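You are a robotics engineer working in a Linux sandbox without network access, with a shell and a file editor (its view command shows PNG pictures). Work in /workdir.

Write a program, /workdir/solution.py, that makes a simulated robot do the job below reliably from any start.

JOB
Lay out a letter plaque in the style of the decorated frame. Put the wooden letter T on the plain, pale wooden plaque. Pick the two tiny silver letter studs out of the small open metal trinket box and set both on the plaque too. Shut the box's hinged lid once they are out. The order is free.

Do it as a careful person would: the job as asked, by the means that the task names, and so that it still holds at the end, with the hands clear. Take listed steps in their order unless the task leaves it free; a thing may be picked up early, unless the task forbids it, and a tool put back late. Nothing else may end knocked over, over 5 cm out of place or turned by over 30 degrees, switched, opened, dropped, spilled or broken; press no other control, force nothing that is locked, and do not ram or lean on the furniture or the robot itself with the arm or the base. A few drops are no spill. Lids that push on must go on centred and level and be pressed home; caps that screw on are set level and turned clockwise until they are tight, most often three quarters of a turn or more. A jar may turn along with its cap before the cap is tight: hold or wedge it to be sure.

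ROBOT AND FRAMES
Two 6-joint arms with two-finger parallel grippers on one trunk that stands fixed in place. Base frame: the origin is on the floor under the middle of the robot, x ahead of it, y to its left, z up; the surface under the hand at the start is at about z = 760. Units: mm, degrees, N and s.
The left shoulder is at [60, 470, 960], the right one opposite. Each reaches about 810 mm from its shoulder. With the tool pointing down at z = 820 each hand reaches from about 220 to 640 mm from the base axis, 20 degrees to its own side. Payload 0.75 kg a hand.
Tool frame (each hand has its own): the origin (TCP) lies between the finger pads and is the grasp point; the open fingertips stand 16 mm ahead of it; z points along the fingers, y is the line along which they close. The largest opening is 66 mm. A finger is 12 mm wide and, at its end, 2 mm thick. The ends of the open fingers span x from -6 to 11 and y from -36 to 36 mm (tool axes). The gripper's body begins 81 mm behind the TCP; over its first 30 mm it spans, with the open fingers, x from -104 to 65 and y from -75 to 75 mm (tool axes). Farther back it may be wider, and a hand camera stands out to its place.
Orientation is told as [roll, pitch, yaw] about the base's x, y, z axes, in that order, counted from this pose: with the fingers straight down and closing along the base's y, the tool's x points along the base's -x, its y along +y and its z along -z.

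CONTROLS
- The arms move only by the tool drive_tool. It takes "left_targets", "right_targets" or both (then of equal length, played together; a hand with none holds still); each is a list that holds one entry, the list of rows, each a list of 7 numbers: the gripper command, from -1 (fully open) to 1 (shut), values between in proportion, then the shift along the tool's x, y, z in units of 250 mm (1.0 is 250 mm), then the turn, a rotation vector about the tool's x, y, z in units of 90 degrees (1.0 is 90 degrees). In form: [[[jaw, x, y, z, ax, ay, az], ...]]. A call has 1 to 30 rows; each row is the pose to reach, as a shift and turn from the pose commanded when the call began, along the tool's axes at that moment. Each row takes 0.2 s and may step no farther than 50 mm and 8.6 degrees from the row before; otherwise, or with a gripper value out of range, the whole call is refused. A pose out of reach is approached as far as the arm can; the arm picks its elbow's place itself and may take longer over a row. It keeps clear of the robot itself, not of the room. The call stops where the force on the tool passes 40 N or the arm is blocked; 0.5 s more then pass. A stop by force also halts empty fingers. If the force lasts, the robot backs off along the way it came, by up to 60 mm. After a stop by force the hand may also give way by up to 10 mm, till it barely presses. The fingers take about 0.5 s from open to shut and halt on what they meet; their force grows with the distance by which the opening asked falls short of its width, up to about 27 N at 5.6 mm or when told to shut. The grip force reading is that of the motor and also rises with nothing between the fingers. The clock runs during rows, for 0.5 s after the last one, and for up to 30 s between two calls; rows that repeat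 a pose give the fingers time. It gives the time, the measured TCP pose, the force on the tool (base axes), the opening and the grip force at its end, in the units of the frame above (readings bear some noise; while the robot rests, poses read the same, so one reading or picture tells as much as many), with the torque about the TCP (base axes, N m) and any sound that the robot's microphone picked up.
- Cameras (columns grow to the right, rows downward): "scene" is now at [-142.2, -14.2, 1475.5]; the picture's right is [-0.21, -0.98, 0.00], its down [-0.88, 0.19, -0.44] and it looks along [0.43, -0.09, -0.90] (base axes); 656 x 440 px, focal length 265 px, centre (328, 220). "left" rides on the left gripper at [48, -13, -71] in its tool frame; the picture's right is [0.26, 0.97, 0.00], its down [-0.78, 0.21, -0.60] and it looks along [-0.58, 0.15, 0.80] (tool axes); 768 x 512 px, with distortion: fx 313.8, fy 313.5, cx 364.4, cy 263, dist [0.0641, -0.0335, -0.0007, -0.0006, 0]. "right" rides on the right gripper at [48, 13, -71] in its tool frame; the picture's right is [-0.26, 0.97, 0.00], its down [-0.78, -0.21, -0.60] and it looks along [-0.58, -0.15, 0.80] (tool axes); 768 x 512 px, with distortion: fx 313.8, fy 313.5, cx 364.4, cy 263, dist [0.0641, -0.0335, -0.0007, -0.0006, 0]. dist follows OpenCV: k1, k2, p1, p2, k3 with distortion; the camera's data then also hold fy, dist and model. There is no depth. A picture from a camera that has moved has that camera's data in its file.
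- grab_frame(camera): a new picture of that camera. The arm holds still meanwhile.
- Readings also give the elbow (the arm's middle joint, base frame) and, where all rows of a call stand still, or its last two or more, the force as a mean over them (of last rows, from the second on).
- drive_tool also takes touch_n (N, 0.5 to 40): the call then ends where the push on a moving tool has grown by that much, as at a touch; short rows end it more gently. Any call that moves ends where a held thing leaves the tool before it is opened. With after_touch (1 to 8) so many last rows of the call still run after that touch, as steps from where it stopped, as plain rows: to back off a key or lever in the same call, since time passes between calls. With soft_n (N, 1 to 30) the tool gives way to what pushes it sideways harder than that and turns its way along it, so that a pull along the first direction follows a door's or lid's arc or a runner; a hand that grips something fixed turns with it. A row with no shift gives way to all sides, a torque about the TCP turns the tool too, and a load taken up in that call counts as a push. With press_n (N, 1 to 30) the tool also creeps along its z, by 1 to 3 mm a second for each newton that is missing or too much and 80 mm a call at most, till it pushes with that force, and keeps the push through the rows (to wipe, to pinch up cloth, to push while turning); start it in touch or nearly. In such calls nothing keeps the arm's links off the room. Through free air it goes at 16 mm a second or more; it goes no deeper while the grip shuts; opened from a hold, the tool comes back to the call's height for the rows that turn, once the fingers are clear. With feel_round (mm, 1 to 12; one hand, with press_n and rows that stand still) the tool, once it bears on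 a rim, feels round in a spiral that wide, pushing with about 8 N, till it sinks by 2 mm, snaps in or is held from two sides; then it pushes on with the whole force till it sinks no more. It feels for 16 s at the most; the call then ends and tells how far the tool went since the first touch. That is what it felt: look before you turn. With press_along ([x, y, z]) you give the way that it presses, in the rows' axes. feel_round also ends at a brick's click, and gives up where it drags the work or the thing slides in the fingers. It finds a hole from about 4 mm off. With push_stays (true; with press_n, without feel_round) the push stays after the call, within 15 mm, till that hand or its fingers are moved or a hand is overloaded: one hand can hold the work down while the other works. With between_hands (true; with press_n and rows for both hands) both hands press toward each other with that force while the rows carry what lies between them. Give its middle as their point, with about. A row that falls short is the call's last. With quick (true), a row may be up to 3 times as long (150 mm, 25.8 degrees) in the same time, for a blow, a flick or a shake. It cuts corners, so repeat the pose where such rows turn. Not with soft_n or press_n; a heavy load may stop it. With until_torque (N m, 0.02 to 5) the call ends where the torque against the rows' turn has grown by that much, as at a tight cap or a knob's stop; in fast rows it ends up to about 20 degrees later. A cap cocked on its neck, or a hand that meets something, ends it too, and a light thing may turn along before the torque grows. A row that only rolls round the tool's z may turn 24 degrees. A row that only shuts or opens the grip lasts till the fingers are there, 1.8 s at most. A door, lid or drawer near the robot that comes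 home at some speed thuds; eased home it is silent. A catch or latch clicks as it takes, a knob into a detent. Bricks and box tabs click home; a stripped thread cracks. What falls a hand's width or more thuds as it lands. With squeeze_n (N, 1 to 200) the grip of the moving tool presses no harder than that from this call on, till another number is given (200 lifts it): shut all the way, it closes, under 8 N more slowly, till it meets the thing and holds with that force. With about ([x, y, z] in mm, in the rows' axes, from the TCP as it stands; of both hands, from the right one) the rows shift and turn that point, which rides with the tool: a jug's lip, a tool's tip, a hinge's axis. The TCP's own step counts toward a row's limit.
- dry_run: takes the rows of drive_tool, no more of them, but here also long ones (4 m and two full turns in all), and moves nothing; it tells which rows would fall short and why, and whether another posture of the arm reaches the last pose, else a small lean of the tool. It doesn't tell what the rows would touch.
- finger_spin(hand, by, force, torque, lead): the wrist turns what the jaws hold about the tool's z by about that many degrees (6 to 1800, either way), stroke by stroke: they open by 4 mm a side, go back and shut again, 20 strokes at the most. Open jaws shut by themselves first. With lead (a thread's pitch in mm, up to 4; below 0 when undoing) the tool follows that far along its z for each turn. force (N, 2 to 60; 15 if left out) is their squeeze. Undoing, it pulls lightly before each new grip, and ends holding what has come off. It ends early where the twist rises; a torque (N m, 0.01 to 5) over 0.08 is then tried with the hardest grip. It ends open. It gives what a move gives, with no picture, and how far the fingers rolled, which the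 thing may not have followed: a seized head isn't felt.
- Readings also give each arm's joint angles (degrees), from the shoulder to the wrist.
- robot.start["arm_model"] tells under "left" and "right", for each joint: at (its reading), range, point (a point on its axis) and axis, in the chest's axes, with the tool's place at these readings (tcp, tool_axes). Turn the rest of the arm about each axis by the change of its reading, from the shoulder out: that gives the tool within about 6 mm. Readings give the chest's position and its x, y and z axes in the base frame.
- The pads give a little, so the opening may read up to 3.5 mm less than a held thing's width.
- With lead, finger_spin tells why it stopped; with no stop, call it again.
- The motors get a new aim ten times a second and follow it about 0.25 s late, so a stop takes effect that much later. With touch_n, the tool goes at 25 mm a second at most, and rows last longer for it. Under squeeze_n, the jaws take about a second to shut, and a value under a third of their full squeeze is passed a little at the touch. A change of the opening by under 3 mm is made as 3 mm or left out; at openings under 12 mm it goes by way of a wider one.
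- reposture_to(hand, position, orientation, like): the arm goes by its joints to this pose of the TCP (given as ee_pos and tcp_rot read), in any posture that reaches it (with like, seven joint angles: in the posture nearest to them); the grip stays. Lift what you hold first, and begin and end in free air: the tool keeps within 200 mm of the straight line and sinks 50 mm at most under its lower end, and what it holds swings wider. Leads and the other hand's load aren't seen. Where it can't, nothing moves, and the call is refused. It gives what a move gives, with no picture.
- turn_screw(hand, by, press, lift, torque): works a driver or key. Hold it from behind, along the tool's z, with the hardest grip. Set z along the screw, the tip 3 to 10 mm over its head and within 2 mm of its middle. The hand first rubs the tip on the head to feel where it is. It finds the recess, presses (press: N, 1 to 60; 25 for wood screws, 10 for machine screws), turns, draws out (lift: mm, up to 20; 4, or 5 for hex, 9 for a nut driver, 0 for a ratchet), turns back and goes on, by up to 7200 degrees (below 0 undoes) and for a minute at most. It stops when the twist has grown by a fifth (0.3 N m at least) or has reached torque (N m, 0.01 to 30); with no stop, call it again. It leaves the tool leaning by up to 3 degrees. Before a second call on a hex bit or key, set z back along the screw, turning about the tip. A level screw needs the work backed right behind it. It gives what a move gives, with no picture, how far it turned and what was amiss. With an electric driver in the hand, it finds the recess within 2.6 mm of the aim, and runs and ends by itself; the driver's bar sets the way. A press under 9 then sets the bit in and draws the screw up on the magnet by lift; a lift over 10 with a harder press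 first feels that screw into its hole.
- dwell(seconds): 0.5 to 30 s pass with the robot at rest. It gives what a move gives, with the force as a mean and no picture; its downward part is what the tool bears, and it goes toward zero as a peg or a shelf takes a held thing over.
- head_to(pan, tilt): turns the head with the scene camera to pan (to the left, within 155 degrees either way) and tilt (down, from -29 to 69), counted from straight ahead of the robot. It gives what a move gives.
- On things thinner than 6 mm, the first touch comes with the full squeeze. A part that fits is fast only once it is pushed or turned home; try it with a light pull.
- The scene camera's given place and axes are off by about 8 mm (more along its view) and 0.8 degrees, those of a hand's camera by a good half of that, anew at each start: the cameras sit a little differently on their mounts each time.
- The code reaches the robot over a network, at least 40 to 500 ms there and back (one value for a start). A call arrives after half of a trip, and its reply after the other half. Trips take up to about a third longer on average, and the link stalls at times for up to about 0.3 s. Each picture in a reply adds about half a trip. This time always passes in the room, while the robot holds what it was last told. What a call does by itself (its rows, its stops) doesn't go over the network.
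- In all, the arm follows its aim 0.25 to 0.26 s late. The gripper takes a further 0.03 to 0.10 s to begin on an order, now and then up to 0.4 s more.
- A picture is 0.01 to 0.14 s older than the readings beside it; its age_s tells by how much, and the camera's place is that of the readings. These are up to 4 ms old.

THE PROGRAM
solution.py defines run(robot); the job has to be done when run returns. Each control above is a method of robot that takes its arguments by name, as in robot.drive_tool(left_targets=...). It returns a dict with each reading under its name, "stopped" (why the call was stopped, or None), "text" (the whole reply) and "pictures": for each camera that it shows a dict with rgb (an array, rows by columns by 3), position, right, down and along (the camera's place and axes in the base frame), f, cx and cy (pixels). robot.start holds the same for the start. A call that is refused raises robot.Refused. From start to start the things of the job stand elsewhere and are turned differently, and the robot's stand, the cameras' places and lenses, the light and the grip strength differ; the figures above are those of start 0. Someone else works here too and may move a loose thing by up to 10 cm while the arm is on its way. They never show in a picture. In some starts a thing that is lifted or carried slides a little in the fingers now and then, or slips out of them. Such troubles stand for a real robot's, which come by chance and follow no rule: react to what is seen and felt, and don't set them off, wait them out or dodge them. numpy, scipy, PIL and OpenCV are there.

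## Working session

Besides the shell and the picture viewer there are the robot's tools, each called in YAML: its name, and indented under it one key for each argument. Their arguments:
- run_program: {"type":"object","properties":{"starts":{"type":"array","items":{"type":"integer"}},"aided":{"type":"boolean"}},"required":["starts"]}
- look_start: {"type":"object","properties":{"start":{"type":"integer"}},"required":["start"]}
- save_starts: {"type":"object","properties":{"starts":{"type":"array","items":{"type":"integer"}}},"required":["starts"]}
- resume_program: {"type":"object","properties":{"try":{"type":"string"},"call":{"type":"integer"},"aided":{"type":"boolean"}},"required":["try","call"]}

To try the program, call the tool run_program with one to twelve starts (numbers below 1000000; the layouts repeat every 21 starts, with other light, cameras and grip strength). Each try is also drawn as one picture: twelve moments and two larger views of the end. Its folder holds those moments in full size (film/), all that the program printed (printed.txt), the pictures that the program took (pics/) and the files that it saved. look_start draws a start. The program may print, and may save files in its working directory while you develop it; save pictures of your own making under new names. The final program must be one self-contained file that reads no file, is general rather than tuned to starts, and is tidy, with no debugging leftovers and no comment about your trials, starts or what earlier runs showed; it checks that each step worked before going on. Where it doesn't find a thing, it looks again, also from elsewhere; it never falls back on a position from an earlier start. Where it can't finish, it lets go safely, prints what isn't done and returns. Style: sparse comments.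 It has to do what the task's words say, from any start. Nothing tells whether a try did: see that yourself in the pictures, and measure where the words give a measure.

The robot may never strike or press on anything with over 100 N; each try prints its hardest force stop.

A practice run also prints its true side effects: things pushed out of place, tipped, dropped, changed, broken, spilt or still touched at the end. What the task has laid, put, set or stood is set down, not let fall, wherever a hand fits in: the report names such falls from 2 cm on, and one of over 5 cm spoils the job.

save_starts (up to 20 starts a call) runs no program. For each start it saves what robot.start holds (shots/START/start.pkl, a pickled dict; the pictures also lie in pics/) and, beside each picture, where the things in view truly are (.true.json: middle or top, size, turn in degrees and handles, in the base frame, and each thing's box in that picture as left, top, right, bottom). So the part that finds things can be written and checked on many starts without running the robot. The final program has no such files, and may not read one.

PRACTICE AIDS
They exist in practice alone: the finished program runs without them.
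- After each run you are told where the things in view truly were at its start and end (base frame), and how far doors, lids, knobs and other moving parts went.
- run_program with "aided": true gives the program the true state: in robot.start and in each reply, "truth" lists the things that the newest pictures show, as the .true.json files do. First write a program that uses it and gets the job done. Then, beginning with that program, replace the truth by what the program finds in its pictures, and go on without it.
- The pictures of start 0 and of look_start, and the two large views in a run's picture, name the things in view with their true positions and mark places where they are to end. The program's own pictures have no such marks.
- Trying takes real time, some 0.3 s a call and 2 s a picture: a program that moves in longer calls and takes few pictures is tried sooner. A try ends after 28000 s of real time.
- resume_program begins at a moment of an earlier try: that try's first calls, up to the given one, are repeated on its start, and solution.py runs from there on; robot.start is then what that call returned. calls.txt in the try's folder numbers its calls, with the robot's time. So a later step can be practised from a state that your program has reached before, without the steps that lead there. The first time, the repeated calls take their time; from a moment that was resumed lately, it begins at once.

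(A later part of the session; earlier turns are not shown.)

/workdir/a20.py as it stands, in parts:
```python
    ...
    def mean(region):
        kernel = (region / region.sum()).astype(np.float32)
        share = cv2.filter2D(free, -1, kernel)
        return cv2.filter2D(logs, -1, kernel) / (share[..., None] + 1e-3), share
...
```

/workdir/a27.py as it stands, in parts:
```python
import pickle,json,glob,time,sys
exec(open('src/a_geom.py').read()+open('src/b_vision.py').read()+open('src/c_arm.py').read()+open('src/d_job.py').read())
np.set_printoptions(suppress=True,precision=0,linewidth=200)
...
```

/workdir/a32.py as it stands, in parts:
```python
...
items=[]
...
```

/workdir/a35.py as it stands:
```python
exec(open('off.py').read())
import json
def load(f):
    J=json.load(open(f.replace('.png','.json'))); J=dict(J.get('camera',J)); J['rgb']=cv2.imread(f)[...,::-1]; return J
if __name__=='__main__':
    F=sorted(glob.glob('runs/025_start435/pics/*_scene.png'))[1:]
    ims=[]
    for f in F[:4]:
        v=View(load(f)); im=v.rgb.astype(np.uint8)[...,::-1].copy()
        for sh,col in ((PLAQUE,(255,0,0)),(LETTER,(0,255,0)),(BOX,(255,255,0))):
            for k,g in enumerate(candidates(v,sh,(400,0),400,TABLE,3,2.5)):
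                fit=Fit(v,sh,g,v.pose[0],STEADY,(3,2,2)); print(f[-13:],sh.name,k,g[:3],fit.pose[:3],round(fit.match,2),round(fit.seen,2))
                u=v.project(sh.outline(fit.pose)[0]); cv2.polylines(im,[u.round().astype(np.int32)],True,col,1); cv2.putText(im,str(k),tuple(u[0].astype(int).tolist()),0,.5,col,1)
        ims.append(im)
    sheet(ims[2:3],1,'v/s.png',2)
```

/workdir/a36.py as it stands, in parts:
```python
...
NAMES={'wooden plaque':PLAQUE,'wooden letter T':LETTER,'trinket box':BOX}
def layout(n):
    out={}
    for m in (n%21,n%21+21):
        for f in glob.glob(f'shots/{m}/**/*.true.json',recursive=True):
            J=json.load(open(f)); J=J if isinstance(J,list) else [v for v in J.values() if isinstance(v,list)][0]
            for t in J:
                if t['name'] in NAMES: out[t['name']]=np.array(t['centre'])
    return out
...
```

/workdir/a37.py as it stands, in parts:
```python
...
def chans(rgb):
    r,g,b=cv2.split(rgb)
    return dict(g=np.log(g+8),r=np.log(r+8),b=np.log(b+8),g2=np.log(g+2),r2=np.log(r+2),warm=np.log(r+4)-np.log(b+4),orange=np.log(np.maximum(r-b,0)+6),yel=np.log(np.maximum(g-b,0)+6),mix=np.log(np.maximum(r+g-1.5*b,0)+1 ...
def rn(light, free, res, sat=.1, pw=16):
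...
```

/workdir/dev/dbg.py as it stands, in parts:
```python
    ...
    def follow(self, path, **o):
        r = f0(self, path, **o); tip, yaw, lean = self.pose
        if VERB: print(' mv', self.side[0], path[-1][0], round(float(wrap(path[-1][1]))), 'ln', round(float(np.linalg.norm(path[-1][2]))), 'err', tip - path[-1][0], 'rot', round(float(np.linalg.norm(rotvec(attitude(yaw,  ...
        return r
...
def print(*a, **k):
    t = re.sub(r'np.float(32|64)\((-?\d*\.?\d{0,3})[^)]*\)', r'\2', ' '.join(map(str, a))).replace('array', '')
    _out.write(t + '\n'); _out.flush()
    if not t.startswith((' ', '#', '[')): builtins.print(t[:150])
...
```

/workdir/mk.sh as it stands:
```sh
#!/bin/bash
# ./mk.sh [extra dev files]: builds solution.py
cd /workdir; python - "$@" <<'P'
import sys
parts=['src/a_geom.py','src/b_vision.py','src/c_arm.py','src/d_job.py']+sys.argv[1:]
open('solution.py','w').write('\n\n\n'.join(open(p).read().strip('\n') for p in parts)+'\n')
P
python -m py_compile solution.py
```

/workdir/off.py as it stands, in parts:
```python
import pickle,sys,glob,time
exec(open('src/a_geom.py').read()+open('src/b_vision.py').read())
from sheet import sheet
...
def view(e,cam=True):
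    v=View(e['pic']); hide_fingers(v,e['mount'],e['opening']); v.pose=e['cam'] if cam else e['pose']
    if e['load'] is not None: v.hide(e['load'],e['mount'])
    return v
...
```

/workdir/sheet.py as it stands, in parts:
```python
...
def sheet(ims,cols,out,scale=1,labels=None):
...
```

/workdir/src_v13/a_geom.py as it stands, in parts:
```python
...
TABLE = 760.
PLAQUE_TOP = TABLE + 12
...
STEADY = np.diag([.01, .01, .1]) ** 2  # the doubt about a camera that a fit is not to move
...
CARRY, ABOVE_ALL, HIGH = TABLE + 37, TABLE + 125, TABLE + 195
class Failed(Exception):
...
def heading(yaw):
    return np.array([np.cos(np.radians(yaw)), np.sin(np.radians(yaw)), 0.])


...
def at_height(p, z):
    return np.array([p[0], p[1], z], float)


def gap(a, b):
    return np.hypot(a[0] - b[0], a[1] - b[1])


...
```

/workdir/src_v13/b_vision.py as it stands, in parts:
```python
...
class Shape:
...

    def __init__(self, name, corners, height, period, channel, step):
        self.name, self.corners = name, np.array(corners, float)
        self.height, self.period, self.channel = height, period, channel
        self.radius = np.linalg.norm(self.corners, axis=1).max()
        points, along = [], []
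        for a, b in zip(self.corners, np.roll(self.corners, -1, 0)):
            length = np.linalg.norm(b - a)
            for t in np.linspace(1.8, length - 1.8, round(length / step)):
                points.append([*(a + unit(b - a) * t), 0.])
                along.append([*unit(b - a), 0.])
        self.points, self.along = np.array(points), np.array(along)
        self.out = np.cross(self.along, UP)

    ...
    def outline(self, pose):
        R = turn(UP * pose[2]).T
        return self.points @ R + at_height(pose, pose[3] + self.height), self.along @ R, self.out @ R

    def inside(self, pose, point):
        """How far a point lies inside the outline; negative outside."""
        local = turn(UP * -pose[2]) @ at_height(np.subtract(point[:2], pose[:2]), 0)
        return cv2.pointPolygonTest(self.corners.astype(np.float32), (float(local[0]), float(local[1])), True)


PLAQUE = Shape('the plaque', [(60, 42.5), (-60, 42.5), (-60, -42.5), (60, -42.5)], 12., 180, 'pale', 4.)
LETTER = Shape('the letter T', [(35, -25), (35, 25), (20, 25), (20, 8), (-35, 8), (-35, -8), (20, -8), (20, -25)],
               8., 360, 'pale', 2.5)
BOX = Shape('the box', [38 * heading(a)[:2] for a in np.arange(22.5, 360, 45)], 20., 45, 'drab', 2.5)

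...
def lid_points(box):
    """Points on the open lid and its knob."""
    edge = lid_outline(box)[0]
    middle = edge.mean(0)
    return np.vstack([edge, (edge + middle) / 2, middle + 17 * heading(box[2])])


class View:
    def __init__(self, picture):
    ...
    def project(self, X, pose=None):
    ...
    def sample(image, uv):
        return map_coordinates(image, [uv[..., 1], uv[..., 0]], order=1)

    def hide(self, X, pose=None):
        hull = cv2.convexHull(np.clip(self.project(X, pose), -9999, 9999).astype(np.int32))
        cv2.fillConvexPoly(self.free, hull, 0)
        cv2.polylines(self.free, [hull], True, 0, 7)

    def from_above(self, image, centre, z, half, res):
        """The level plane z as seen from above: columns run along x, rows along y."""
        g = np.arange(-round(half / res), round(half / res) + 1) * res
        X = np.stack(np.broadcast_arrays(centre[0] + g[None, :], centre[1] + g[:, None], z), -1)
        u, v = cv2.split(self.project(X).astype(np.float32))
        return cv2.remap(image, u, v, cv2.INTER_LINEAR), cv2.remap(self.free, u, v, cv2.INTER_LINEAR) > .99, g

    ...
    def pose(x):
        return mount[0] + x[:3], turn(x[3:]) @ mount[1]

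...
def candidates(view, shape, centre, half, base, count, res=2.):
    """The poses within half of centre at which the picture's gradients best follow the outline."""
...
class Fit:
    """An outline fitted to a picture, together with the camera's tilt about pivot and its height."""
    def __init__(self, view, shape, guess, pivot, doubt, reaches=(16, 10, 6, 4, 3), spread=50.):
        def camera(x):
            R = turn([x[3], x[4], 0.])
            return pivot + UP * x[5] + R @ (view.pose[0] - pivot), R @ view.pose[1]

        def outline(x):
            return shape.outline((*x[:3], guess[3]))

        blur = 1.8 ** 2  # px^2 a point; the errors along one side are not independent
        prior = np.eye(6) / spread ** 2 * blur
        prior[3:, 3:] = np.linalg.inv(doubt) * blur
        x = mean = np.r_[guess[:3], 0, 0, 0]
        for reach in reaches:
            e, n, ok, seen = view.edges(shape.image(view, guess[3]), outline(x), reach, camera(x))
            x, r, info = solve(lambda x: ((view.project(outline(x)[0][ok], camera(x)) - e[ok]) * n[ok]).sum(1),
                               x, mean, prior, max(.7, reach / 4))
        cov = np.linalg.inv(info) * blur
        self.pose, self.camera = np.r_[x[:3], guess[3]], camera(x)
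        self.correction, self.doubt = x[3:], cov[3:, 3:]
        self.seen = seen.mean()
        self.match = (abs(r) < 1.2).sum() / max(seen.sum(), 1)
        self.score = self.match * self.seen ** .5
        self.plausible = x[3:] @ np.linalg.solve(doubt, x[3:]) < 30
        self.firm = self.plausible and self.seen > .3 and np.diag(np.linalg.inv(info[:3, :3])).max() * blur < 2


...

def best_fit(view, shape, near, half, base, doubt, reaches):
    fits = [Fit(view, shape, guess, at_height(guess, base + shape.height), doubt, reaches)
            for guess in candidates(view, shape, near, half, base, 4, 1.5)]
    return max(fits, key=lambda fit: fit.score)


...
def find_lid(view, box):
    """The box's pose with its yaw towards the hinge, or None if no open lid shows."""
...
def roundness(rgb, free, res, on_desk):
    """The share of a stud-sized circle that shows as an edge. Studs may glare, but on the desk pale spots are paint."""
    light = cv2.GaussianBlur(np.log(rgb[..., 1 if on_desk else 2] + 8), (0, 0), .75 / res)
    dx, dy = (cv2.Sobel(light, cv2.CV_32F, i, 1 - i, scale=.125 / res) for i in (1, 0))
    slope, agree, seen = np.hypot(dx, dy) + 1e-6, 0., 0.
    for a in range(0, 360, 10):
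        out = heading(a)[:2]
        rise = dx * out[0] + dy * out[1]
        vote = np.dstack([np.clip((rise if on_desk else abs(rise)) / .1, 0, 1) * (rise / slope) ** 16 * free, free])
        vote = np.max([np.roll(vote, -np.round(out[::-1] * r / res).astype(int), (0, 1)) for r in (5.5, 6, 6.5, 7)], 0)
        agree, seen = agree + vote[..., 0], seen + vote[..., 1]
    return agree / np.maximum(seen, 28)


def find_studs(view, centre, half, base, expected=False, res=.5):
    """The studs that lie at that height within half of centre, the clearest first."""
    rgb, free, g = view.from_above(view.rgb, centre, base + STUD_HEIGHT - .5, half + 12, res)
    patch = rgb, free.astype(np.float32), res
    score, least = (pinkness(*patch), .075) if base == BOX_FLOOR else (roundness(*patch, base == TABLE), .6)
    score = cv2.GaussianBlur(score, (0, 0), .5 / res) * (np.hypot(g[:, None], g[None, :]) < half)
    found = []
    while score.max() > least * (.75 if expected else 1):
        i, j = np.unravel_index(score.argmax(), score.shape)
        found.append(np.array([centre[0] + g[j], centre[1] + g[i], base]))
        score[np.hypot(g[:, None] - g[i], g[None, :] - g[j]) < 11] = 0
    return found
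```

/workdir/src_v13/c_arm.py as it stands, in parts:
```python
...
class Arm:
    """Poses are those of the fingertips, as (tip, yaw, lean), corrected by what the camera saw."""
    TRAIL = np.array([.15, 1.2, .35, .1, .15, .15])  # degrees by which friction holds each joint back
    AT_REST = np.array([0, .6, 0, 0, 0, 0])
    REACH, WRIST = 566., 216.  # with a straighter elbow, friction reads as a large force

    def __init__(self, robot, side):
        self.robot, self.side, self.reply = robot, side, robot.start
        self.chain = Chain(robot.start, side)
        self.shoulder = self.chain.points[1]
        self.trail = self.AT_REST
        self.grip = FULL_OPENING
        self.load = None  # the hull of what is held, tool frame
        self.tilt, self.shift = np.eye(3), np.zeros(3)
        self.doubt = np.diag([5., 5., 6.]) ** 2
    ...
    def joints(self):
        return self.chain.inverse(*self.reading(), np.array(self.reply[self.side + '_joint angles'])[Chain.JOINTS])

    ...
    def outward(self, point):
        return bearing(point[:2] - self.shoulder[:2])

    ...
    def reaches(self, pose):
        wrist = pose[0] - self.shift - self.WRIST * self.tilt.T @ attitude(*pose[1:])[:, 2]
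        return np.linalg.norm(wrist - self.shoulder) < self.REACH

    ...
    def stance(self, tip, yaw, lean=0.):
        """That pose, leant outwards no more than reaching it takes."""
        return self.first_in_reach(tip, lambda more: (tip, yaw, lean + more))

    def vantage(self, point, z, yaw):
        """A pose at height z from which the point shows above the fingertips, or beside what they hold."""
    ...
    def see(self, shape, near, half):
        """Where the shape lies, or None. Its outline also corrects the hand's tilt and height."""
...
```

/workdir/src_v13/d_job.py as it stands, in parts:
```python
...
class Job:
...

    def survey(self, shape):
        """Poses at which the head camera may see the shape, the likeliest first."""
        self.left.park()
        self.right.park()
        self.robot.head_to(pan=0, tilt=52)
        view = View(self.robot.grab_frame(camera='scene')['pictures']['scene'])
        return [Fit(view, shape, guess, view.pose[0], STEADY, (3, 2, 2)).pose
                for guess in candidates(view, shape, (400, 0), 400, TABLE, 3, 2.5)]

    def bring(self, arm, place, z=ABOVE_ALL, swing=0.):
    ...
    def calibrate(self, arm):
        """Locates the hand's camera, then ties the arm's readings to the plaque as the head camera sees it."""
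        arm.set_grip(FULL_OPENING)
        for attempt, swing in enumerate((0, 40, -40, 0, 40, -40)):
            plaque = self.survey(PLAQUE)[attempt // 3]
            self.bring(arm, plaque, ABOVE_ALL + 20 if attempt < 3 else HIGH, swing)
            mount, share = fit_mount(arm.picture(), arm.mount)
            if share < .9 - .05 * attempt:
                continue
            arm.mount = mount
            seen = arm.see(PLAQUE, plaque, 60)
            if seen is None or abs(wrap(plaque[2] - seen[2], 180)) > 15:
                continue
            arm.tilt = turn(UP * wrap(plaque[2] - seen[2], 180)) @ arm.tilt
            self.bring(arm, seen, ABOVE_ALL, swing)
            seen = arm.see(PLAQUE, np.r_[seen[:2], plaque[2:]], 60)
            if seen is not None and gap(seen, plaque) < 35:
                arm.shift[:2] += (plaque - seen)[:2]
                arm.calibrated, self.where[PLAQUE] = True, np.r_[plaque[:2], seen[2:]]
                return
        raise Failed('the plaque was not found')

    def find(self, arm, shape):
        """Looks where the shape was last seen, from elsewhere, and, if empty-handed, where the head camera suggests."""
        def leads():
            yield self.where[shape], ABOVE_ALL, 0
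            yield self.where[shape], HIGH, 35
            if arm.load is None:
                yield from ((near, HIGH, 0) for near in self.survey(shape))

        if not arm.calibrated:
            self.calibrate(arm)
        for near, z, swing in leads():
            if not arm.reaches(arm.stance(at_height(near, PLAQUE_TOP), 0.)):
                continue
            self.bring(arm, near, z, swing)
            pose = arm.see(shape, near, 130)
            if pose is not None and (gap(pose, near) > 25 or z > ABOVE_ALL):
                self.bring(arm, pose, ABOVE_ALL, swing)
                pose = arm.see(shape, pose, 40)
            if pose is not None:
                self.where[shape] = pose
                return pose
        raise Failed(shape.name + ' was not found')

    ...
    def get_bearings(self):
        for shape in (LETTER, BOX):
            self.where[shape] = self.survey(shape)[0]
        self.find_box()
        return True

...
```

```bash
cd /workdir && cat > a42.py <<'P'
from a37 import *
def peaks(score,g,centre,half,least=.35):
    score=score*(np.hypot(g[:, None], g[None, :]) < half); out=[]
    while score.max()>least and len(out)<6:
        i, j = np.unravel_index(score.argmax(), score.shape)
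        out.append((np.array([centre[0] + g[j], centre[1] + g[i]]),float(score[i,j])))
        score[np.hypot(g[:, None] - g[i], g[None, :] - g[j]) < 11] = 0
    return out
def job(f):
    out=[]
    for i,e in enumerate(pickle.load(open(f,'rb'))['log']):
        for c,h,b,r in e.get('studs',[]):
            if b!=772 or h<50 or i>60: continue
            v=view(e); rgb, free, g = v.from_above(v.rgb, c, 774.5, h + 12, .5); free=free.astype(np.float32)
            old=cv2.GaussianBlur(roundness(rgb,free,.5,False),(0,0),1); new=rn(chans(rgb)['yel'],free,.5)
            P=[p for p,q in peaks(np.maximum(old,new),g,c,h) if PLAQUE.inside(c,p)>0]
            for p in P:
                d=np.hypot(g[:, None] - (p[1]-c[1]), g[None, :] - (p[0]-c[0]))<2
                out.append((float(old[d].max()),float(new[d].max()),f.split('/')[1],i,v.from_above(v.rgb,p,774.5,16,.25)[0].astype(np.uint8)))
    return out
if __name__=='__main__':
    F=[f for f in sorted(glob.glob('runs/*/log.pkl')) if f[5:8]>='013']
    with Pool(2) as p: R=sum(p.map(job,F),[])
    pickle.dump(R,open('v/a42.pkl','wb'))
    A=np.array([r[:2] for r in R]); print(len(A)); print(np.histogram(A[:,0],np.arange(.2,1.01,.05))[0]); print(np.histogram(A[:,1],np.arange(.2,1.01,.05))[0])
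    amb=sorted([r for r in R if .5<r[0]<.72 or .5<r[1]<.72],key=lambda r:-r[1])[:50]
    sheet([r[4][...,::-1].copy() for r in amb],10,'v/s.png',1.1,[f'{r[0]:.2f} {r[1]:.2f}' for r in amb])
P
timeout 570 python a42.py
```

```text
366
[  0   5  26 171  47  13   6   2   1   0   0   1  12  59  22   0]
[26 24 11 53 64 24  6  4  2  0  2  0  1  6 77  2]
```

View /workdir/v/s.png

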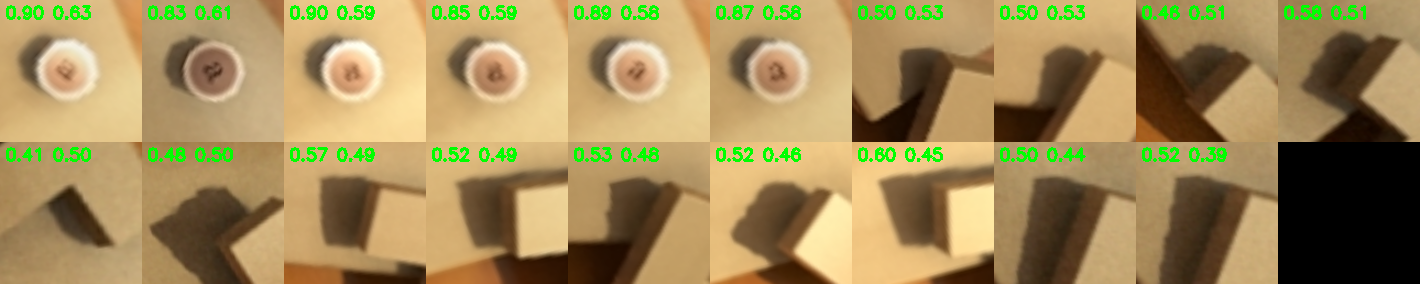

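```bash
cd /workdir && python - <<'P'
import re
p='src/b_vision.py'; s=open(p).read()
def rep(a,b):
    global s
    assert s.count(a)==1,(s.count(a),a); s=s.replace(a,b)
rep('''    def __init__(self, name, corners, height, period, channel, step):
        self.name, self.corners = name, np.array(corners, float)
        self.height, self.period, self.channel = height, period, channel
''','''    def __init__(self, name, corners, height, period, channel, tone, step):
        self.name, self.corners = name, np.array(corners, float)
        self.height, self.period, self.channel = height, period, channel
        self.tone = tone  # its brightness in red against the desk's
''')
rep("12., 180, 'pale', 4.)","12., 180, 'pale', 1.1, 4.)")
rep("8., 360, 'pale', 2.5)","8., 360, 'pale', 1.1, 2.5)")
rep("20., 45, 'drab', 2.5)","20., 45, 'drab', .36, 2.5)")
rep('''        self.match = (abs(r) < 1.2).sum() / max(seen.sum(), 1)
''','''        half_mm = .5 * view.focal[0] / np.linalg.norm(outline(x)[0].mean(0) - view.pose[0])
        self.match = (abs(r) < max(1.2, half_mm)).sum() / max(seen.sum(), 1)
''')
rep('''def best_fit(view''','''def sightings(view, shape):
    """The poses at which a picture of the whole desk may show the shape, the likeliest first."""
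    def likeness(fit):
        edge, _, out = shape.outline(fit.pose)
        inner, outer = (np.median(view.sample(view.rgb[..., 0], view.project(edge + d * out))) for d in (-5, 8))
        return fit.match - abs(inner / (outer + 1) - shape.tone)

    fits = [Fit(view, shape, guess, view.pose[0], STEADY, (3, 2, 2))
            for guess in candidates(view, shape, (400, 0), 400, TABLE, 8, 2.5)]
    return [fit.pose for fit in sorted(fits, key=likeness, reverse=True)]


def best_fit(view''')
rep('''    """The share of a stud-sized circle that shows as an edge. Studs may glare, but on the desk pale spots are paint."""
    light = cv2.GaussianBlur(np.log(rgb[..., 1 if on_desk else 2] + 8), (0, 0), .75 / res)
''','''    """The share of a stud-sized circle that shows as an edge; on the desk, as one from grey to orange."""
    _, green, blue = cv2.split(rgb)
    light = cv2.GaussianBlur(np.log(np.maximum(green - blue, 0) + 6 if on_desk else blue + 8), (0, 0), .75 / res)
''')
rep('''    return agree / np.maximum(seen, 28)
''','''    like_paint = on_desk and cv2.GaussianBlur(green, (0, 0), 2.5 / res) > cv2.GaussianBlur(green, (0, 0), 8 / res)
    return agree / np.maximum(seen, 28) - .15 * like_paint
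''')
rep("base == TABLE), .6)","base == TABLE), .63)")
open(p,'w').write(s)
P
cat > a43.py <<'P'
exec(open('off.py').read()); exec(open('src/c_arm.py').read())
class Rb: start=pickle.load(open('shots/15/start.pkl','rb'))
for side in('left','right'):
    a=Arm(Rb,side); q0=a.joints()
    for z in (ABOVE_ALL,ABOVE_ALL+20,HIGH):
        row=[]
        for sw in (0,25,-25,40,-40,60,-65):
            for d in range(600,900,5):
                p=at_height(a.shoulder+d*heading(-np.sign(a.shoulder[1])*50),PLAQUE_TOP)
                if not a.reaches(a.vantage(p,z,a.outward(p)+sw)): break
            row.append(d)
        print(side,z,row)
P
python a43.py
```

```text
left 885.0 [825, 810, 830, 800, 820, 780, 800]
left 905.0 [850, 835, 855, 815, 845, 795, 820]
left 955.0 [895, 880, 895, 855, 895, 820, 865]
right 885.0 [825, 825, 810, 820, 795, 805, 775]
right 905.0 [850, 850, 830, 845, 815, 825, 790]
right 955.0 [895, 895, 880, 895, 855, 870, 815]
```

```bash
cd /workdir && python - <<'P'
p='src/d_job.py'; s=open(p).read()
def rep(a,b):
    global s
    assert s.count(a)==1,(s.count(a),a); s=s.replace(a,b)
rep('''    def survey(self, shape):
        """Poses at which the head camera may see the shape, the likeliest first."""
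''','''    def survey(self, arm, shape):
        """Up to three poses in the arm's range at which the head camera may see the shape, the likeliest first."""
''')
rep('''        return [Fit(view, shape, guess, view.pose[0], STEADY, (3, 2, 2)).pose
                for guess in candidates(view, shape, (400, 0), 400, TABLE, 3, 2.5)]
''','''        poses = [pose for pose in sightings(view, shape) if gap(pose, arm.shoulder) < arm.RANGE]
        if not poses:
            raise Failed(shape.name + ' was not found')
        return poses[:3]
''')
rep("plaque = self.survey(PLAQUE)[attempt // 3]","plaque = self.survey(arm, PLAQUE)[:1 + attempt // 3][-1]")
rep("seen = arm.see(PLAQUE, plaque, 60)","seen = arm.see(PLAQUE, plaque, 80)")
rep("gap(seen, plaque) < 35:","gap(seen, plaque) < 40 + 15 * attempt:")
rep("for near in self.survey(shape))","for near in self.survey(arm, shape))")
rep('''            if not arm.reaches(arm.stance(at_height(near, PLAQUE_TOP), 0.)):
                continue
''','')
rep('''        for shape in (LETTER, BOX):
            self.where[shape] = self.survey(shape)[0]
''','''        for arm, shape in ((self.left, LETTER), (self.right, BOX)):
            self.where[shape] = self.survey(arm, shape)[0]
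''')
open(p,'w').write(s)
p='src/c_arm.py'; s=open(p).read()
rep('''friction reads as a large force
''','''friction reads as a large force
    RANGE = 750.  # how far from the shoulder the hand's camera can look closely
''')
open(p,'w').write(s)
P
cat > a44.py <<'P'
exec(open('a36.py').read().split("def job")[0])
def job(d):
    n=int(re.search(r'start(\d+)',d).group(1)); T=layout(n)
    F=sorted(glob.glob(d+'/pics/*_scene.png'))
    if len(F)<2: return None
    out=[]
    for f in F[1:5:2]:
        v=View(load(f))
        if abs(v.pose[1][2,2]+np.sin(np.radians(52)))>.03: continue
        r=[]
        for name,sh in NAMES.items():
            S=sightings(v,sh); k=[i for i,p in enumerate(S) if gap(p,T[name])<45]; r.append(k[0] if k else 9)
        out.append((d,f[-13:-10],*r))
    return out
if __name__=='__main__':
    D=[d for d in sorted(glob.glob('runs/0*')) if d[5:8]>='012']
    seen={}
    for d in D: seen.setdefault(d.split('_')[1],d)
    with Pool(2) as p: R=sum([r for r in p.map(job,list(seen.values())) if r],[])
    print(len(R),[r for r in R if any(r[2:])])
P
timeout 570 python a44.py
```

```text
104 []
```

```bash
cd /workdir && cat > a45.py <<'P'
from a37 import *
def job(f):
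    out=[]
    for i,e in enumerate(pickle.load(open(f,'rb'))['log']):
        for c,h,b,r in e.get('studs',[]):
            if b!=760 or i>70: continue
            v=view(e); new=find_studs(v,c,h,760,expected=h<20)
            for p in new: out.append((f.split('/')[1],i,h,'both' if any(gap(p,q)<3 for q in r) else 'new',min([gap(p,q) for q in r],default=99),v.from_above(v.rgb,p,762.5,16,.25)[0].astype(np.uint8)))
            for q in r:
                if not any(gap(p,q)<3 for p in new): out.append((f.split('/')[1],i,h,'old',0,v.from_above(v.rgb,q,762.5,16,.25)[0].astype(np.uint8)))
    return out
if __name__=='__main__':
    F=[f for f in sorted(glob.glob('runs/*/log.pkl')) if f[5:8]>='013']
    with Pool(2) as p: R=sum(p.map(job,F),[])
    print({k:sum(r[3]==k for r in R) for k in('both','new','old')}, np.sort([r[4] for r in R if r[3]=='both'])[-8:])
    amb=[r for r in R if r[3]!='both'][:60]
    sheet([r[5][...,::-1].copy() for r in amb],10,'v/s.png',1.1,[f'{r[3]} {r[0][:3]} {r[2]}' for r in amb])
    for k,(rgb,free) in pickle.load(open('v/a37.pkl','rb')): print(k,round(float(cv2.GaussianBlur(roundness(rgb,free,.5,True),(0,0),1)[16:-16,16:-16].max()),2),end='; ')
P
timeout 570 python a45.py
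```

```text
{'both': 31, 'new': 42, 'old': 0} [0.71 0.71 1.   1.   1.   1.5  1.5  1.58]
171 0.76; 173 0.85; 185 0.84; 187 0.78; 220 0.75; 222 0.88; 234 0.79; 278 0.74; 323 0.34; 327 0.22; 473 0.82; 488 0.38; 492 0.32; 494 0.81; 
```

View /workdir/v/s.png

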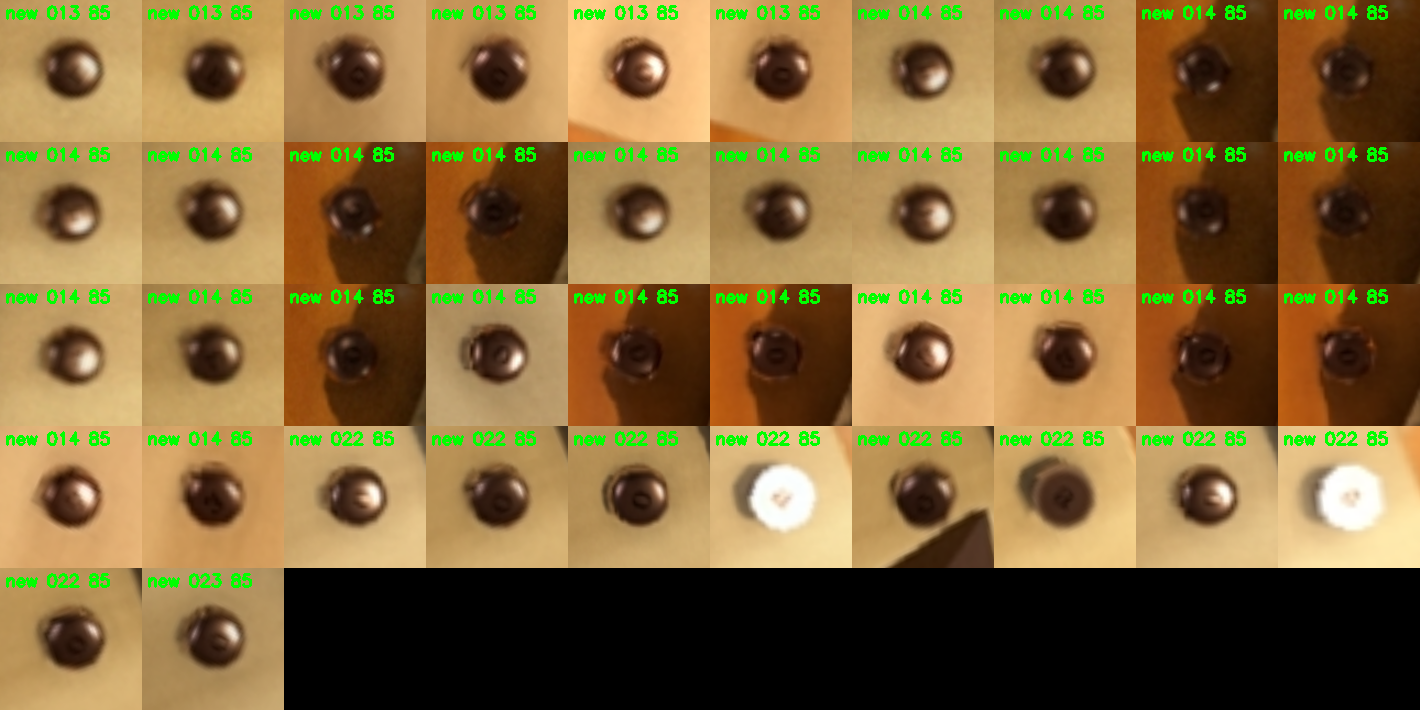

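```bash
cd /workdir && cat > a46.py <<'P'
from a37 import *
def job(f):
    out=[]; L=pickle.load(open(f,'rb'))['log']; W={}
    for i,e in enumerate(L[:26]):
        if e.get('found') is not None: W[e['shape']]=e['found']
        if e.get('shape')=='BOX' and e['found'] is not None and e['tool'][0][2]>860 and 'PLAQUE' in W and len([o for o in out if o[3] is None])<2:
            v=view(e); b=find_lid(v,e['found'])
            if b is None: continue
            v.hide(lid_points(b)); v.hide(BOX.outline(b)[0]); v.hide(PLAQUE.outline(W['PLAQUE'])[0])
            rgb,free,g=v.from_above(v.rgb,b,762.5,200,.5); s=cv2.GaussianBlur(roundness(rgb,free.astype(np.float32),.5,True),(0,0),1)
            out.append((0,f,i,None))
            while s.max()>.52:
                a,c=np.unravel_index(s.argmax(),s.shape); p=b[:2]+[g[c],g[a]]
                out.append((float(s[a,c]),f.split('/')[1],round(gap(p,b)),v.from_above(v.rgb,p,762.5,20,.3)[0].astype(np.uint8)))
                s[np.hypot(g[:, None] - g[a], g[None, :] - g[c]) < 11] = 0
    return out
if __name__=='__main__':
    F=[f for f in sorted(glob.glob('runs/*/log.pkl')) if f[5:8]>='013']
    with Pool(2) as p: R=sum(p.map(job,F),[])
    print(len([r for r in R if r[3] is None]))
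    R=sorted([r for r in R if r[3] is not None],key=lambda r:-r[0])[:50]
    sheet([r[3][...,::-1].copy() for r in R],10,'v/s.png',1.1,[f'{r[0]:.2f} d{r[2]}' for r in R])
P
timeout 570 python a46.py
```

```text
40
```

View /workdir/v/s.png

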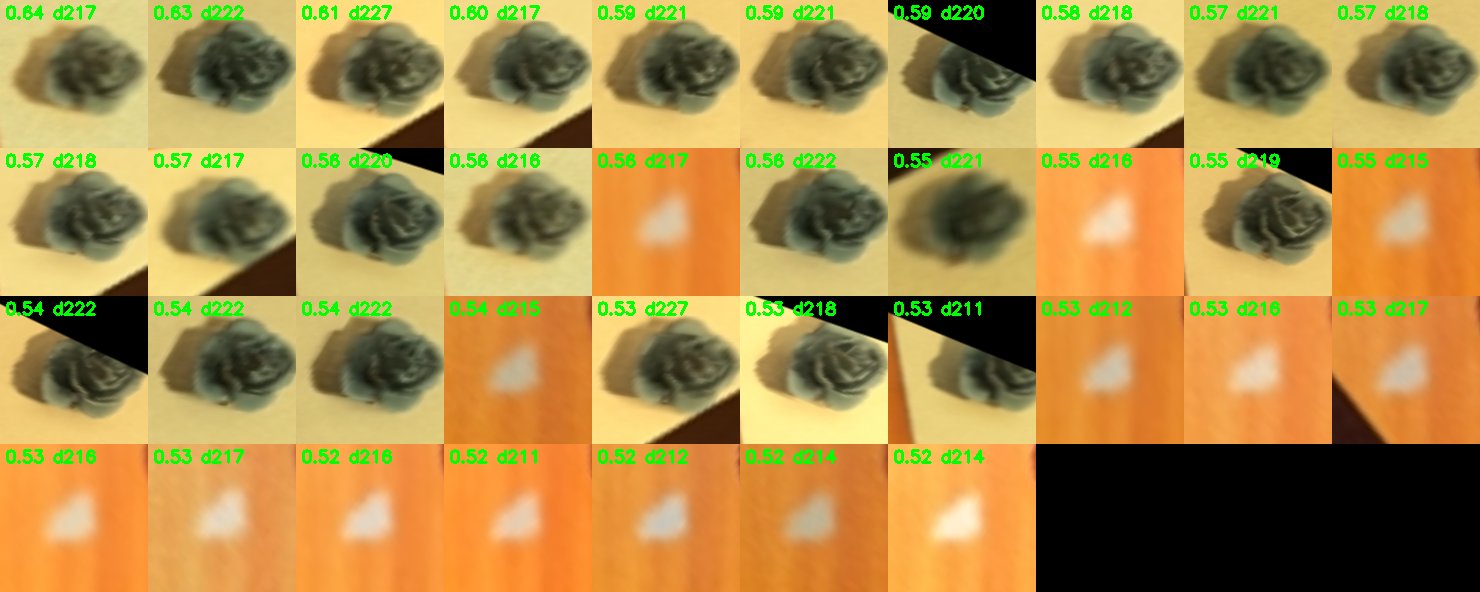

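```bash
cd /workdir && sed -i 's/base == TABLE), .63)/base == TABLE), .67)/' src/b_vision.py && cat dev/inject.py dev/inject2.py && awk 'length>120' src/*.py
```

```text
# ---- fault injection: opens the jaws for a moment during a carry
_count = {}
def _drive(self, rows, _d=Arm.drive):
    if not _count:
        rng = np.random.default_rng(int(abs(self.robot.start['left_ee_pos'][0] * 10 + self.robot.start['right_wrist_force'][0] * 1000)))
        _count.update(left=[rng.integers(*SPAN['left'])], right=[rng.integers(*SPAN['right']), rng.integers(*SPAN['right']) + 40])
    due = _count[self.side]
    if self.load is not None and due:
        if due[0] < len(rows):
            k = due.pop(0); row = [*map(float, rows[k])]
            full = [[1, *map(float, r)] for r in rows[:k + 1]][-22:] if k < 22 else None
            if full:
                self.reply = self.robot.drive_tool(**{self.side + '_targets': [full + [[.2, *row]] * 3 + [[1, *row]] * 4]})
                print('INJECTED', self.side, self.tip)
                return 'injected'
            due.insert(0, 0)
        else:
            due[0] -= len(rows)
    return _d(self, rows)
Arm.drive = _drive
SPAN = dict(left=(8, 30), right=(7, 24))
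# ---- fault injection: drops at awkward places
_todo = {}
def _carry(self, arm, goal, radius, _c=Job.carry):
    if not _todo:
        k = int(round(self.where[PLAQUE][2] % 180)); key = min(CASES, key=lambda c: abs(wrap(c - k, 180)))
        _todo.update(left=list(CASES[key][0]), right=list(CASES[key][1]))
    if not _todo[arm.side]:
        return _c(self, arm, goal, radius)
    case = _todo[arm.side].pop(0); P = self.where[PLAQUE]; B = self.where[BOX]
    if case == 'T': p = at_height(self.where[LETTER], 0)
    elif case == 'box': p = at_height(B, 0) + 45 * heading(B[2] + 135)
    elif case == 'rim': p = at_height(B, 0) + 34 * heading(B[2] + 135)
    else:
        d = unit(at_height(arm.tip - at_height(P, 0), 0)) if arm.side == 'left' else heading(200)
        p = min((at_height(P, 0) + d * t for t in range(0, 140)), key=lambda p: abs(-PLAQUE.inside(P, p) - case))
    _c(self, arm, arm.stance(at_height(p, PLAQUE_TOP), goal[1], goal[2]), radius)
    print('INJECTED', arm.side, case, arm.tip)
    arm.reply = self.robot.drive_tool(**{arm.side + '_targets': [[[.2] + [0] * 6] * 3 + [[1] + [0] * 6] * 4]})
    arm.follow([arm.pose])
Job.carry = _carry
# by plaque yaw: 5 (?), see layouts
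CASES = {99: ([5], ['T']), 109: ([18], [-3, 'box']), 53: ([-8], [8, 'rim']), 177: ([40], ['T', 'box'])}
```

```bash
cd /workdir && cat > dev/inject6.py <<'P'
# ---- fault injection: studs dropped into the shadows round the box and lid
_todo = []
def _carry(self, arm, goal, radius, _c=Job.carry):
    if not _todo:
        rng = np.random.default_rng(int(abs(self.robot.start['left_ee_pos'][0] * 10 + self.robot.start['right_wrist_force'][0] * 1000)))
        _todo.extend([(rng.uniform(52, 62), rng.uniform(150, 200)), None, (rng.uniform(60, 75), rng.uniform(110, 150))] + [None] * 30)
    case = _todo.pop(0) if arm.side == 'right' else None
    if case is None:
        return _c(self, arm, goal, radius)
    p = at_height(self.where[BOX], 0) + case[0] * heading(case[1])
    _c(self, arm, arm.stance(at_height(p, PLAQUE_TOP), *arm.pose[1:2]), radius)
    print('INJECTED', arm.side, case, arm.tip, self.where[BOX])
    arm.reply = self.robot.drive_tool(**{arm.side + '_targets': [[[.2] + [0] * 6] * 3 + [[1] + [0] * 6] * 4]})
    arm.follow([arm.pose])
Job.carry = _carry
P
./mk.sh dev/dbg.py dev/inject6.py && echo built
```

```text
built
```

run_program:
  starts: [435,430,428]
  aided: true

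```text
start 435: the program ran to its end; ended at 463 s after 240 calls; force stops 0; side effects: none; picture: runs/026_start435/film.png
truly, at the start (base frame, mm): wooden letter T middle [378.0, 199.0, 764.0], turned -63.0 degrees; wooden plaque middle [294.0, -77.0, 766.0], turned 116.0 degrees; letter stud middle [386.0, -186.0, 771.0], turned -90.0 degrees; letter stud middle [378.0, -211.0, 771.0], turned -90.0 degrees; trinket box lid middle [409.0, -155.0, 816.0], turned to 105.0 degrees (shut 0.0, open 105.0); hole press lever middle [516.0, -460.0, 895.0], turned to -0.0 degrees (shut 0.0, open 30.0); trinket box middle [390.0, -200.0, 770.0], turned -90.0 degrees; chipboard scrap middle [490.0, -251.0, 761.0], turned -65.0 degrees; chipboard scrap middle [482.0, -380.0, 761.0], turned -20.0 degrees; self-adhesive rose middle [570.0, -330.0, 766.0], turned -16.0 degrees; waxed backing card middle [580.0, -308.0, 760.0], turned -98.0 degrees; self-adhesive rose middle [590.0, -285.0, 766.0], turned -53.0 degrees; hole press middle [552.0, -460.0, 810.0], turned -90.0 degrees; pink craft mat middle [608.0, -50.0, 761.0], turned -103.0 degrees; chipboard scrap middle [551.0, 189.0, 761.0], turned -105.0 degrees; sequin pot lid middle [643.0, -98.0, 778.0], turned -90.0 degrees
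truly, at the end (base frame, mm): wooden letter T middle [287.0, -61.0, 776.0], turned -153.0 degrees; wooden plaque middle [293.0, -74.0, 766.0], turned 117.0 degrees; letter stud middle [310.0, -111.0, 774.0], turned 29.0 degrees; letter stud middle [258.0, -73.0, 774.0], turned -99.0 degrees; trinket box lid middle [392.0, -201.0, 783.0], turned to -0.0 degrees (shut 0.0, open 105.0); hole press lever middle [516.0, -460.0, 895.0], turned to -0.0 degrees (shut 0.0, open 30.0); chipboard scrap middle [482.0, -380.0, 761.0], turned -20.0 degrees; rubber stamp middle [500.0, 390.0, 774.0], turned -90.0 degrees; hole press pin middle [565.0, -460.0, 830.0], slid to -0.0 (shut 0.0, open 22.0); trinket box middle [392.0, -201.0, 770.0], turned -93.0 degrees; hole press middle [552.0, -460.0, 810.0], turned -90.0 degrees; rubber stamp middle [555.0, 390.0, 774.0], turned -85.0 degrees; chipboard scrap middle [490.0, -251.0, 761.0], turned -65.0 degrees; ink pad middle [540.0, 280.0, 768.0], turned -90.0 degrees; self-adhesive rose middle [570.0, -330.0, 766.0], turned -16.0 degrees; embosser crank middle [493.0, -740.0, 872.0], turned to 0.0 degrees (shut 0.0, open 720.0)
truly, parts that move: trinket box lid turns from 0 (shut) to 105 (open) degrees: 105 at the start, -0 to 105 on the way, -0 at the end; hole press lever turns from 0 (shut) to 30 (open) degrees: -0 at the start, -0 to -0 on the way, -0 at the end; embosser crank turns from 0 (shut) to 720 (open) degrees: 0 at the start, 0 to 0 on the way, 0 at the end; hole press pin slides from 0 (shut) to 22 (open) mm: -0 at the start, -0 to -0 on the way, -0 at the end; middle desk drawer slides from 0 (shut) to 320 (open) mm: 0 at the start, 0 to 0 on the way, 0 at the end; left desk drawer slides from 0 (shut) to 320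 (open) mm: 0 at the start, 0 to 0 on the way, 0 at the end; right desk drawer slides from 0 (shut) to 320 (open) mm: 0 at the start, 0 to 0 on the way, 0 at the end
INJECTED right (57.2658056780469, 187.35490583642104) [ 339.  -206.   799.9] [ 395.  -200.8   66.3  760. ]
Setback: it slipped out of the fingers
Setback: the stud is not where it was
INJECTED right (74.21862708035113, 118.97488661515767) [ 360.6 -135.4  791.8] [ 396.  -197.6   66.   760. ]
Setback: it slipped out of the fingers
Done.

start 430: the program ran to its end; ended at 1162 s after 533 calls; force stops 0; side effects: trinket box tipped; trinket box was pushed out of place; picture: runs/026_start430/film.png
truly, at the start (base frame, mm): wooden letter T middle [369.0, 159.0, 764.0], turned -75.0 degrees; wooden plaque middle [326.0, 40.0, 766.0], turned 32.0 degrees; letter stud middle [386.0, -86.0, 771.0], turned -90.0 degrees; letter stud middle [378.0, -111.0, 771.0], turned -90.0 degrees; trinket box lid middle [409.0, -55.0, 816.0], turned to 105.0 degrees (shut 0.0, open 105.0); trinket box middle [390.0, -100.0, 770.0], turned -90.0 degrees; chipboard scrap middle [490.0, -151.0, 761.0], turned -65.0 degrees; hole press lever middle [516.0, -360.0, 895.0], turned to -0.0 degrees (shut 0.0, open 30.0); chipboard scrap middle [482.0, -280.0, 761.0], turned -20.0 degrees; self-adhesive rose middle [570.0, -230.0, 766.0], turned -16.0 degrees; waxed backing card middle [580.0, -208.0, 760.0], turned -98.0 degrees; self-adhesive rose middle [590.0, -185.0, 766.0], turned -53.0 degrees; hole press pin middle [565.0, -360.0, 830.0], slid to -0.0 (shut 0.0, open 22.0); hole press middle [552.0, -360.0, 810.0], turned -90.0 degrees; sequin pot lid middle [643.0, 2.0, 778.0], turned -90.0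 degrees; sequin pot middle [643.0, 2.0, 769.0], turned -90.0 degrees
truly, at the end (base frame, mm): wooden letter T middle [327.0, 37.0, 776.0], turned -148.0 degrees; wooden plaque middle [325.0, 42.0, 766.0], turned 31.0 degrees; letter stud middle [373.0, -32.0, 762.0], turned -91.0 degrees; letter stud middle [298.0, 27.0, 774.0], turned -100.0 degrees; trinket box lid middle [440.0, -24.0, 773.0], turned to 105.0 degrees (shut 0.0, open 105.0); hole press lever middle [516.0, -360.0, 895.0], turned to -0.0 degrees (shut 0.0, open 30.0); embosser crank middle [493.0, -640.0, 872.0], turned to 0.0 degrees (shut 0.0, open 720.0); rubber stamp middle [500.0, 490.0, 774.0], turned -90.0 degrees; hole press pin middle [565.0, -360.0, 830.0], slid to -0.0 (shut 0.0, open 22.0); ink pad middle [540.0, 380.0, 768.0], turned -90.0 degrees; chipboard scrap middle [482.0, -280.0, 761.0], turned -20.0 degrees; rubber stamp middle [555.0, 490.0, 774.0], turned -85.0 degrees; hole press middle [552.0, -360.0, 810.0], turned -90.0 degrees; chipboard scrap middle [551.0, 289.0, 761.0], turned -105.0 degrees; right desk drawer middle [381.0, -500.0, 653.0], slid to 0.0 (shut 0.0, open 320.0); embosser bed middle [575.0, -578.0, 798.0], slid to 0.0 (shut 0.0, open 120.0)
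truly, parts that move: trinket box lid turns from 0 (shut) to 105 (open) degrees: 105 at the start, 105 to 105 on the way, 105 at the end; hole press lever turns from 0 (shut) to 30 (open) degrees: -0 at the start, -0 to -0 on the way, -0 at the end; hole press pin slides from 0 (shut) to 22 (open) mm: -0 at the start, -0 to -0 on the way, -0 at the end; embosser crank turns from 0 (shut) to 720 (open) degrees: 0 at the start, 0 to 0 on the way, 0 at the end; embosser bed slides from 0 (shut) to 120 (open) mm: 0 at the start, 0 to 0 on the way, 0 at the end; embosser roller turns from 0 (shut) to 360 (open) degrees: -0 at the start, -0 to -0 on the way, -0 at the end; left desk drawer slides from 0 (shut) to 320 (open) mm: 0 at the start, 0 to 0 on the way, 0 at the end; roller yoke slides from 0 (shut) to 3 (open) mm: -0 at the start, -0 to -0 on the way, -0 at the end
INJECTED right (56.937655028013104, 184.44390065907695) [ 330.6 -101.7  798.1] [387.9 -95.9  67.9 760. ]
Setback: it slipped out of the fingers
INJECTED right (67.43733087085616, 110.32475119784257) [371.4 -28.6 796.3] [394.7 -92.2  67.8 760. ]
Setback: it slipped out of the fingers
Setback: the box was not found
Setback: the box was not found
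Setback: the box was not found
Setback: the box was not found
Setback: the box was not found
Setback: the box was not found
Setback: the box was not found
Setback: the box was not found
Setback: the box was not found
Setback: the box was not found
Setback: the box was not found
Setback: the box was not found
Setback: the box was not found
Setback: the box was not found
Setback: the box was not found
Setback: the box was not found
Setback: the box was not found
Setback: the box was not found
Setback: the box was not found
Not done: the studs are not both on the plaque; the lid is not shut

start 428: the program ran to its end; ended at 429 s after 214 calls; force stops 0; side effects: none; picture: runs/026_start428/film.png
truly, at the start (base frame, mm): wooden letter T middle [476.0, 221.0, 764.0], turned -82.0 degrees; wooden plaque middle [444.0, 57.0, 766.0], turned -134.0 degrees; letter stud middle [478.0, -111.0, 771.0], turned -90.0 degrees; trinket box lid middle [509.0, -55.0, 816.0], turned to 105.0 degrees (shut 0.0, open 105.0); trinket box middle [490.0, -100.0, 770.0], turned -90.0 degrees; hole press lever middle [616.0, -360.0, 895.0], turned to -0.0 degrees (shut 0.0, open 30.0); chipboard scrap middle [590.0, -151.0, 761.0], turned -65.0 degrees; chipboard scrap middle [582.0, -280.0, 761.0], turned -20.0 degrees; hole press pin middle [665.0, -360.0, 830.0], slid to -0.0 (shut 0.0, open 22.0); self-adhesive rose middle [670.0, -230.0, 766.0], turned -16.0 degrees; waxed backing card middle [680.0, -208.0, 760.0], turned -98.0 degrees; self-adhesive rose middle [690.0, -185.0, 766.0], turned -53.0 degrees; hole press middle [652.0, -360.0, 810.0], turned -90.0 degrees; middle desk drawer middle [481.0, 50.0, 653.0], slid to 0.0 (shut 0.0, open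 320.0)
truly, at the end (base frame, mm): wooden letter T middle [442.0, 59.0, 776.0], turned -135.0 degrees; wooden plaque middle [443.0, 58.0, 766.0], turned -135.0 degrees; letter stud middle [428.0, 16.0, 774.0], turned 115.0 degrees; letter stud middle [417.0, 42.0, 774.0], turned -78.0 degrees; trinket box lid middle [491.0, -99.0, 783.0], turned to -0.0 degrees (shut 0.0, open 105.0); hole press lever middle [616.0, -360.0, 895.0], turned to -0.0 degrees (shut 0.0, open 30.0); embosser crank middle [593.0, -640.0, 872.0], turned to 0.0 degrees (shut 0.0, open 720.0); rubber stamp middle [600.0, 490.0, 774.0], turned -90.0 degrees; right desk drawer middle [481.0, -500.0, 653.0], slid to 0.0 (shut 0.0, open 320.0); chipboard scrap middle [582.0, -280.0, 761.0], turned -20.0 degrees; ink pad middle [640.0, 380.0, 768.0], turned -90.0 degrees; hole press pin middle [665.0, -360.0, 830.0], slid to -0.0 (shut 0.0, open 22.0)
truly, parts that move: trinket box lid turns from 0 (shut) to 105 (open) degrees: 105 at the start, -0 to 105 on the way, -0 at the end; hole press lever turns from 0 (shut) to 30 (open) degrees: -0 at the start, -0 to -0 on the way, -0 at the end; hole press pin slides from 0 (shut) to 22 (open) mm: -0 at the start, -0 to -0 on the way, -0 at the end; middle desk drawer slides from 0 (shut) to 320 (open) mm: 0 at the start, 0 to 0 on the way, 0 at the end; embosser crank turns from 0 (shut) to 720 (open) degrees: 0 at the start, 0 to 0 on the way, 0 at the end; right desk drawer slides from 0 (shut) to 320 (open) mm: 0 at the start, 0 to 0 on the way, 0 at the end; left desk drawer slides from 0 (shut) to 320 (open) mm: 0 at the start, 0 to 0 on the way, 0 at the end
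INJECTED right (53.76919301987123, 165.09725880819929) [465.4 -69.5 797.7] [515.5 -84.2  67.3 760. ]
Setback: it slipped out of the fingers
INJECTED right (62.117647057881925, 116.6823719062635) [487.2 -27.8 798.1] [516.1 -84.3  68.1 760. ]
Setback: it slipped out of the fingers
Done.
```

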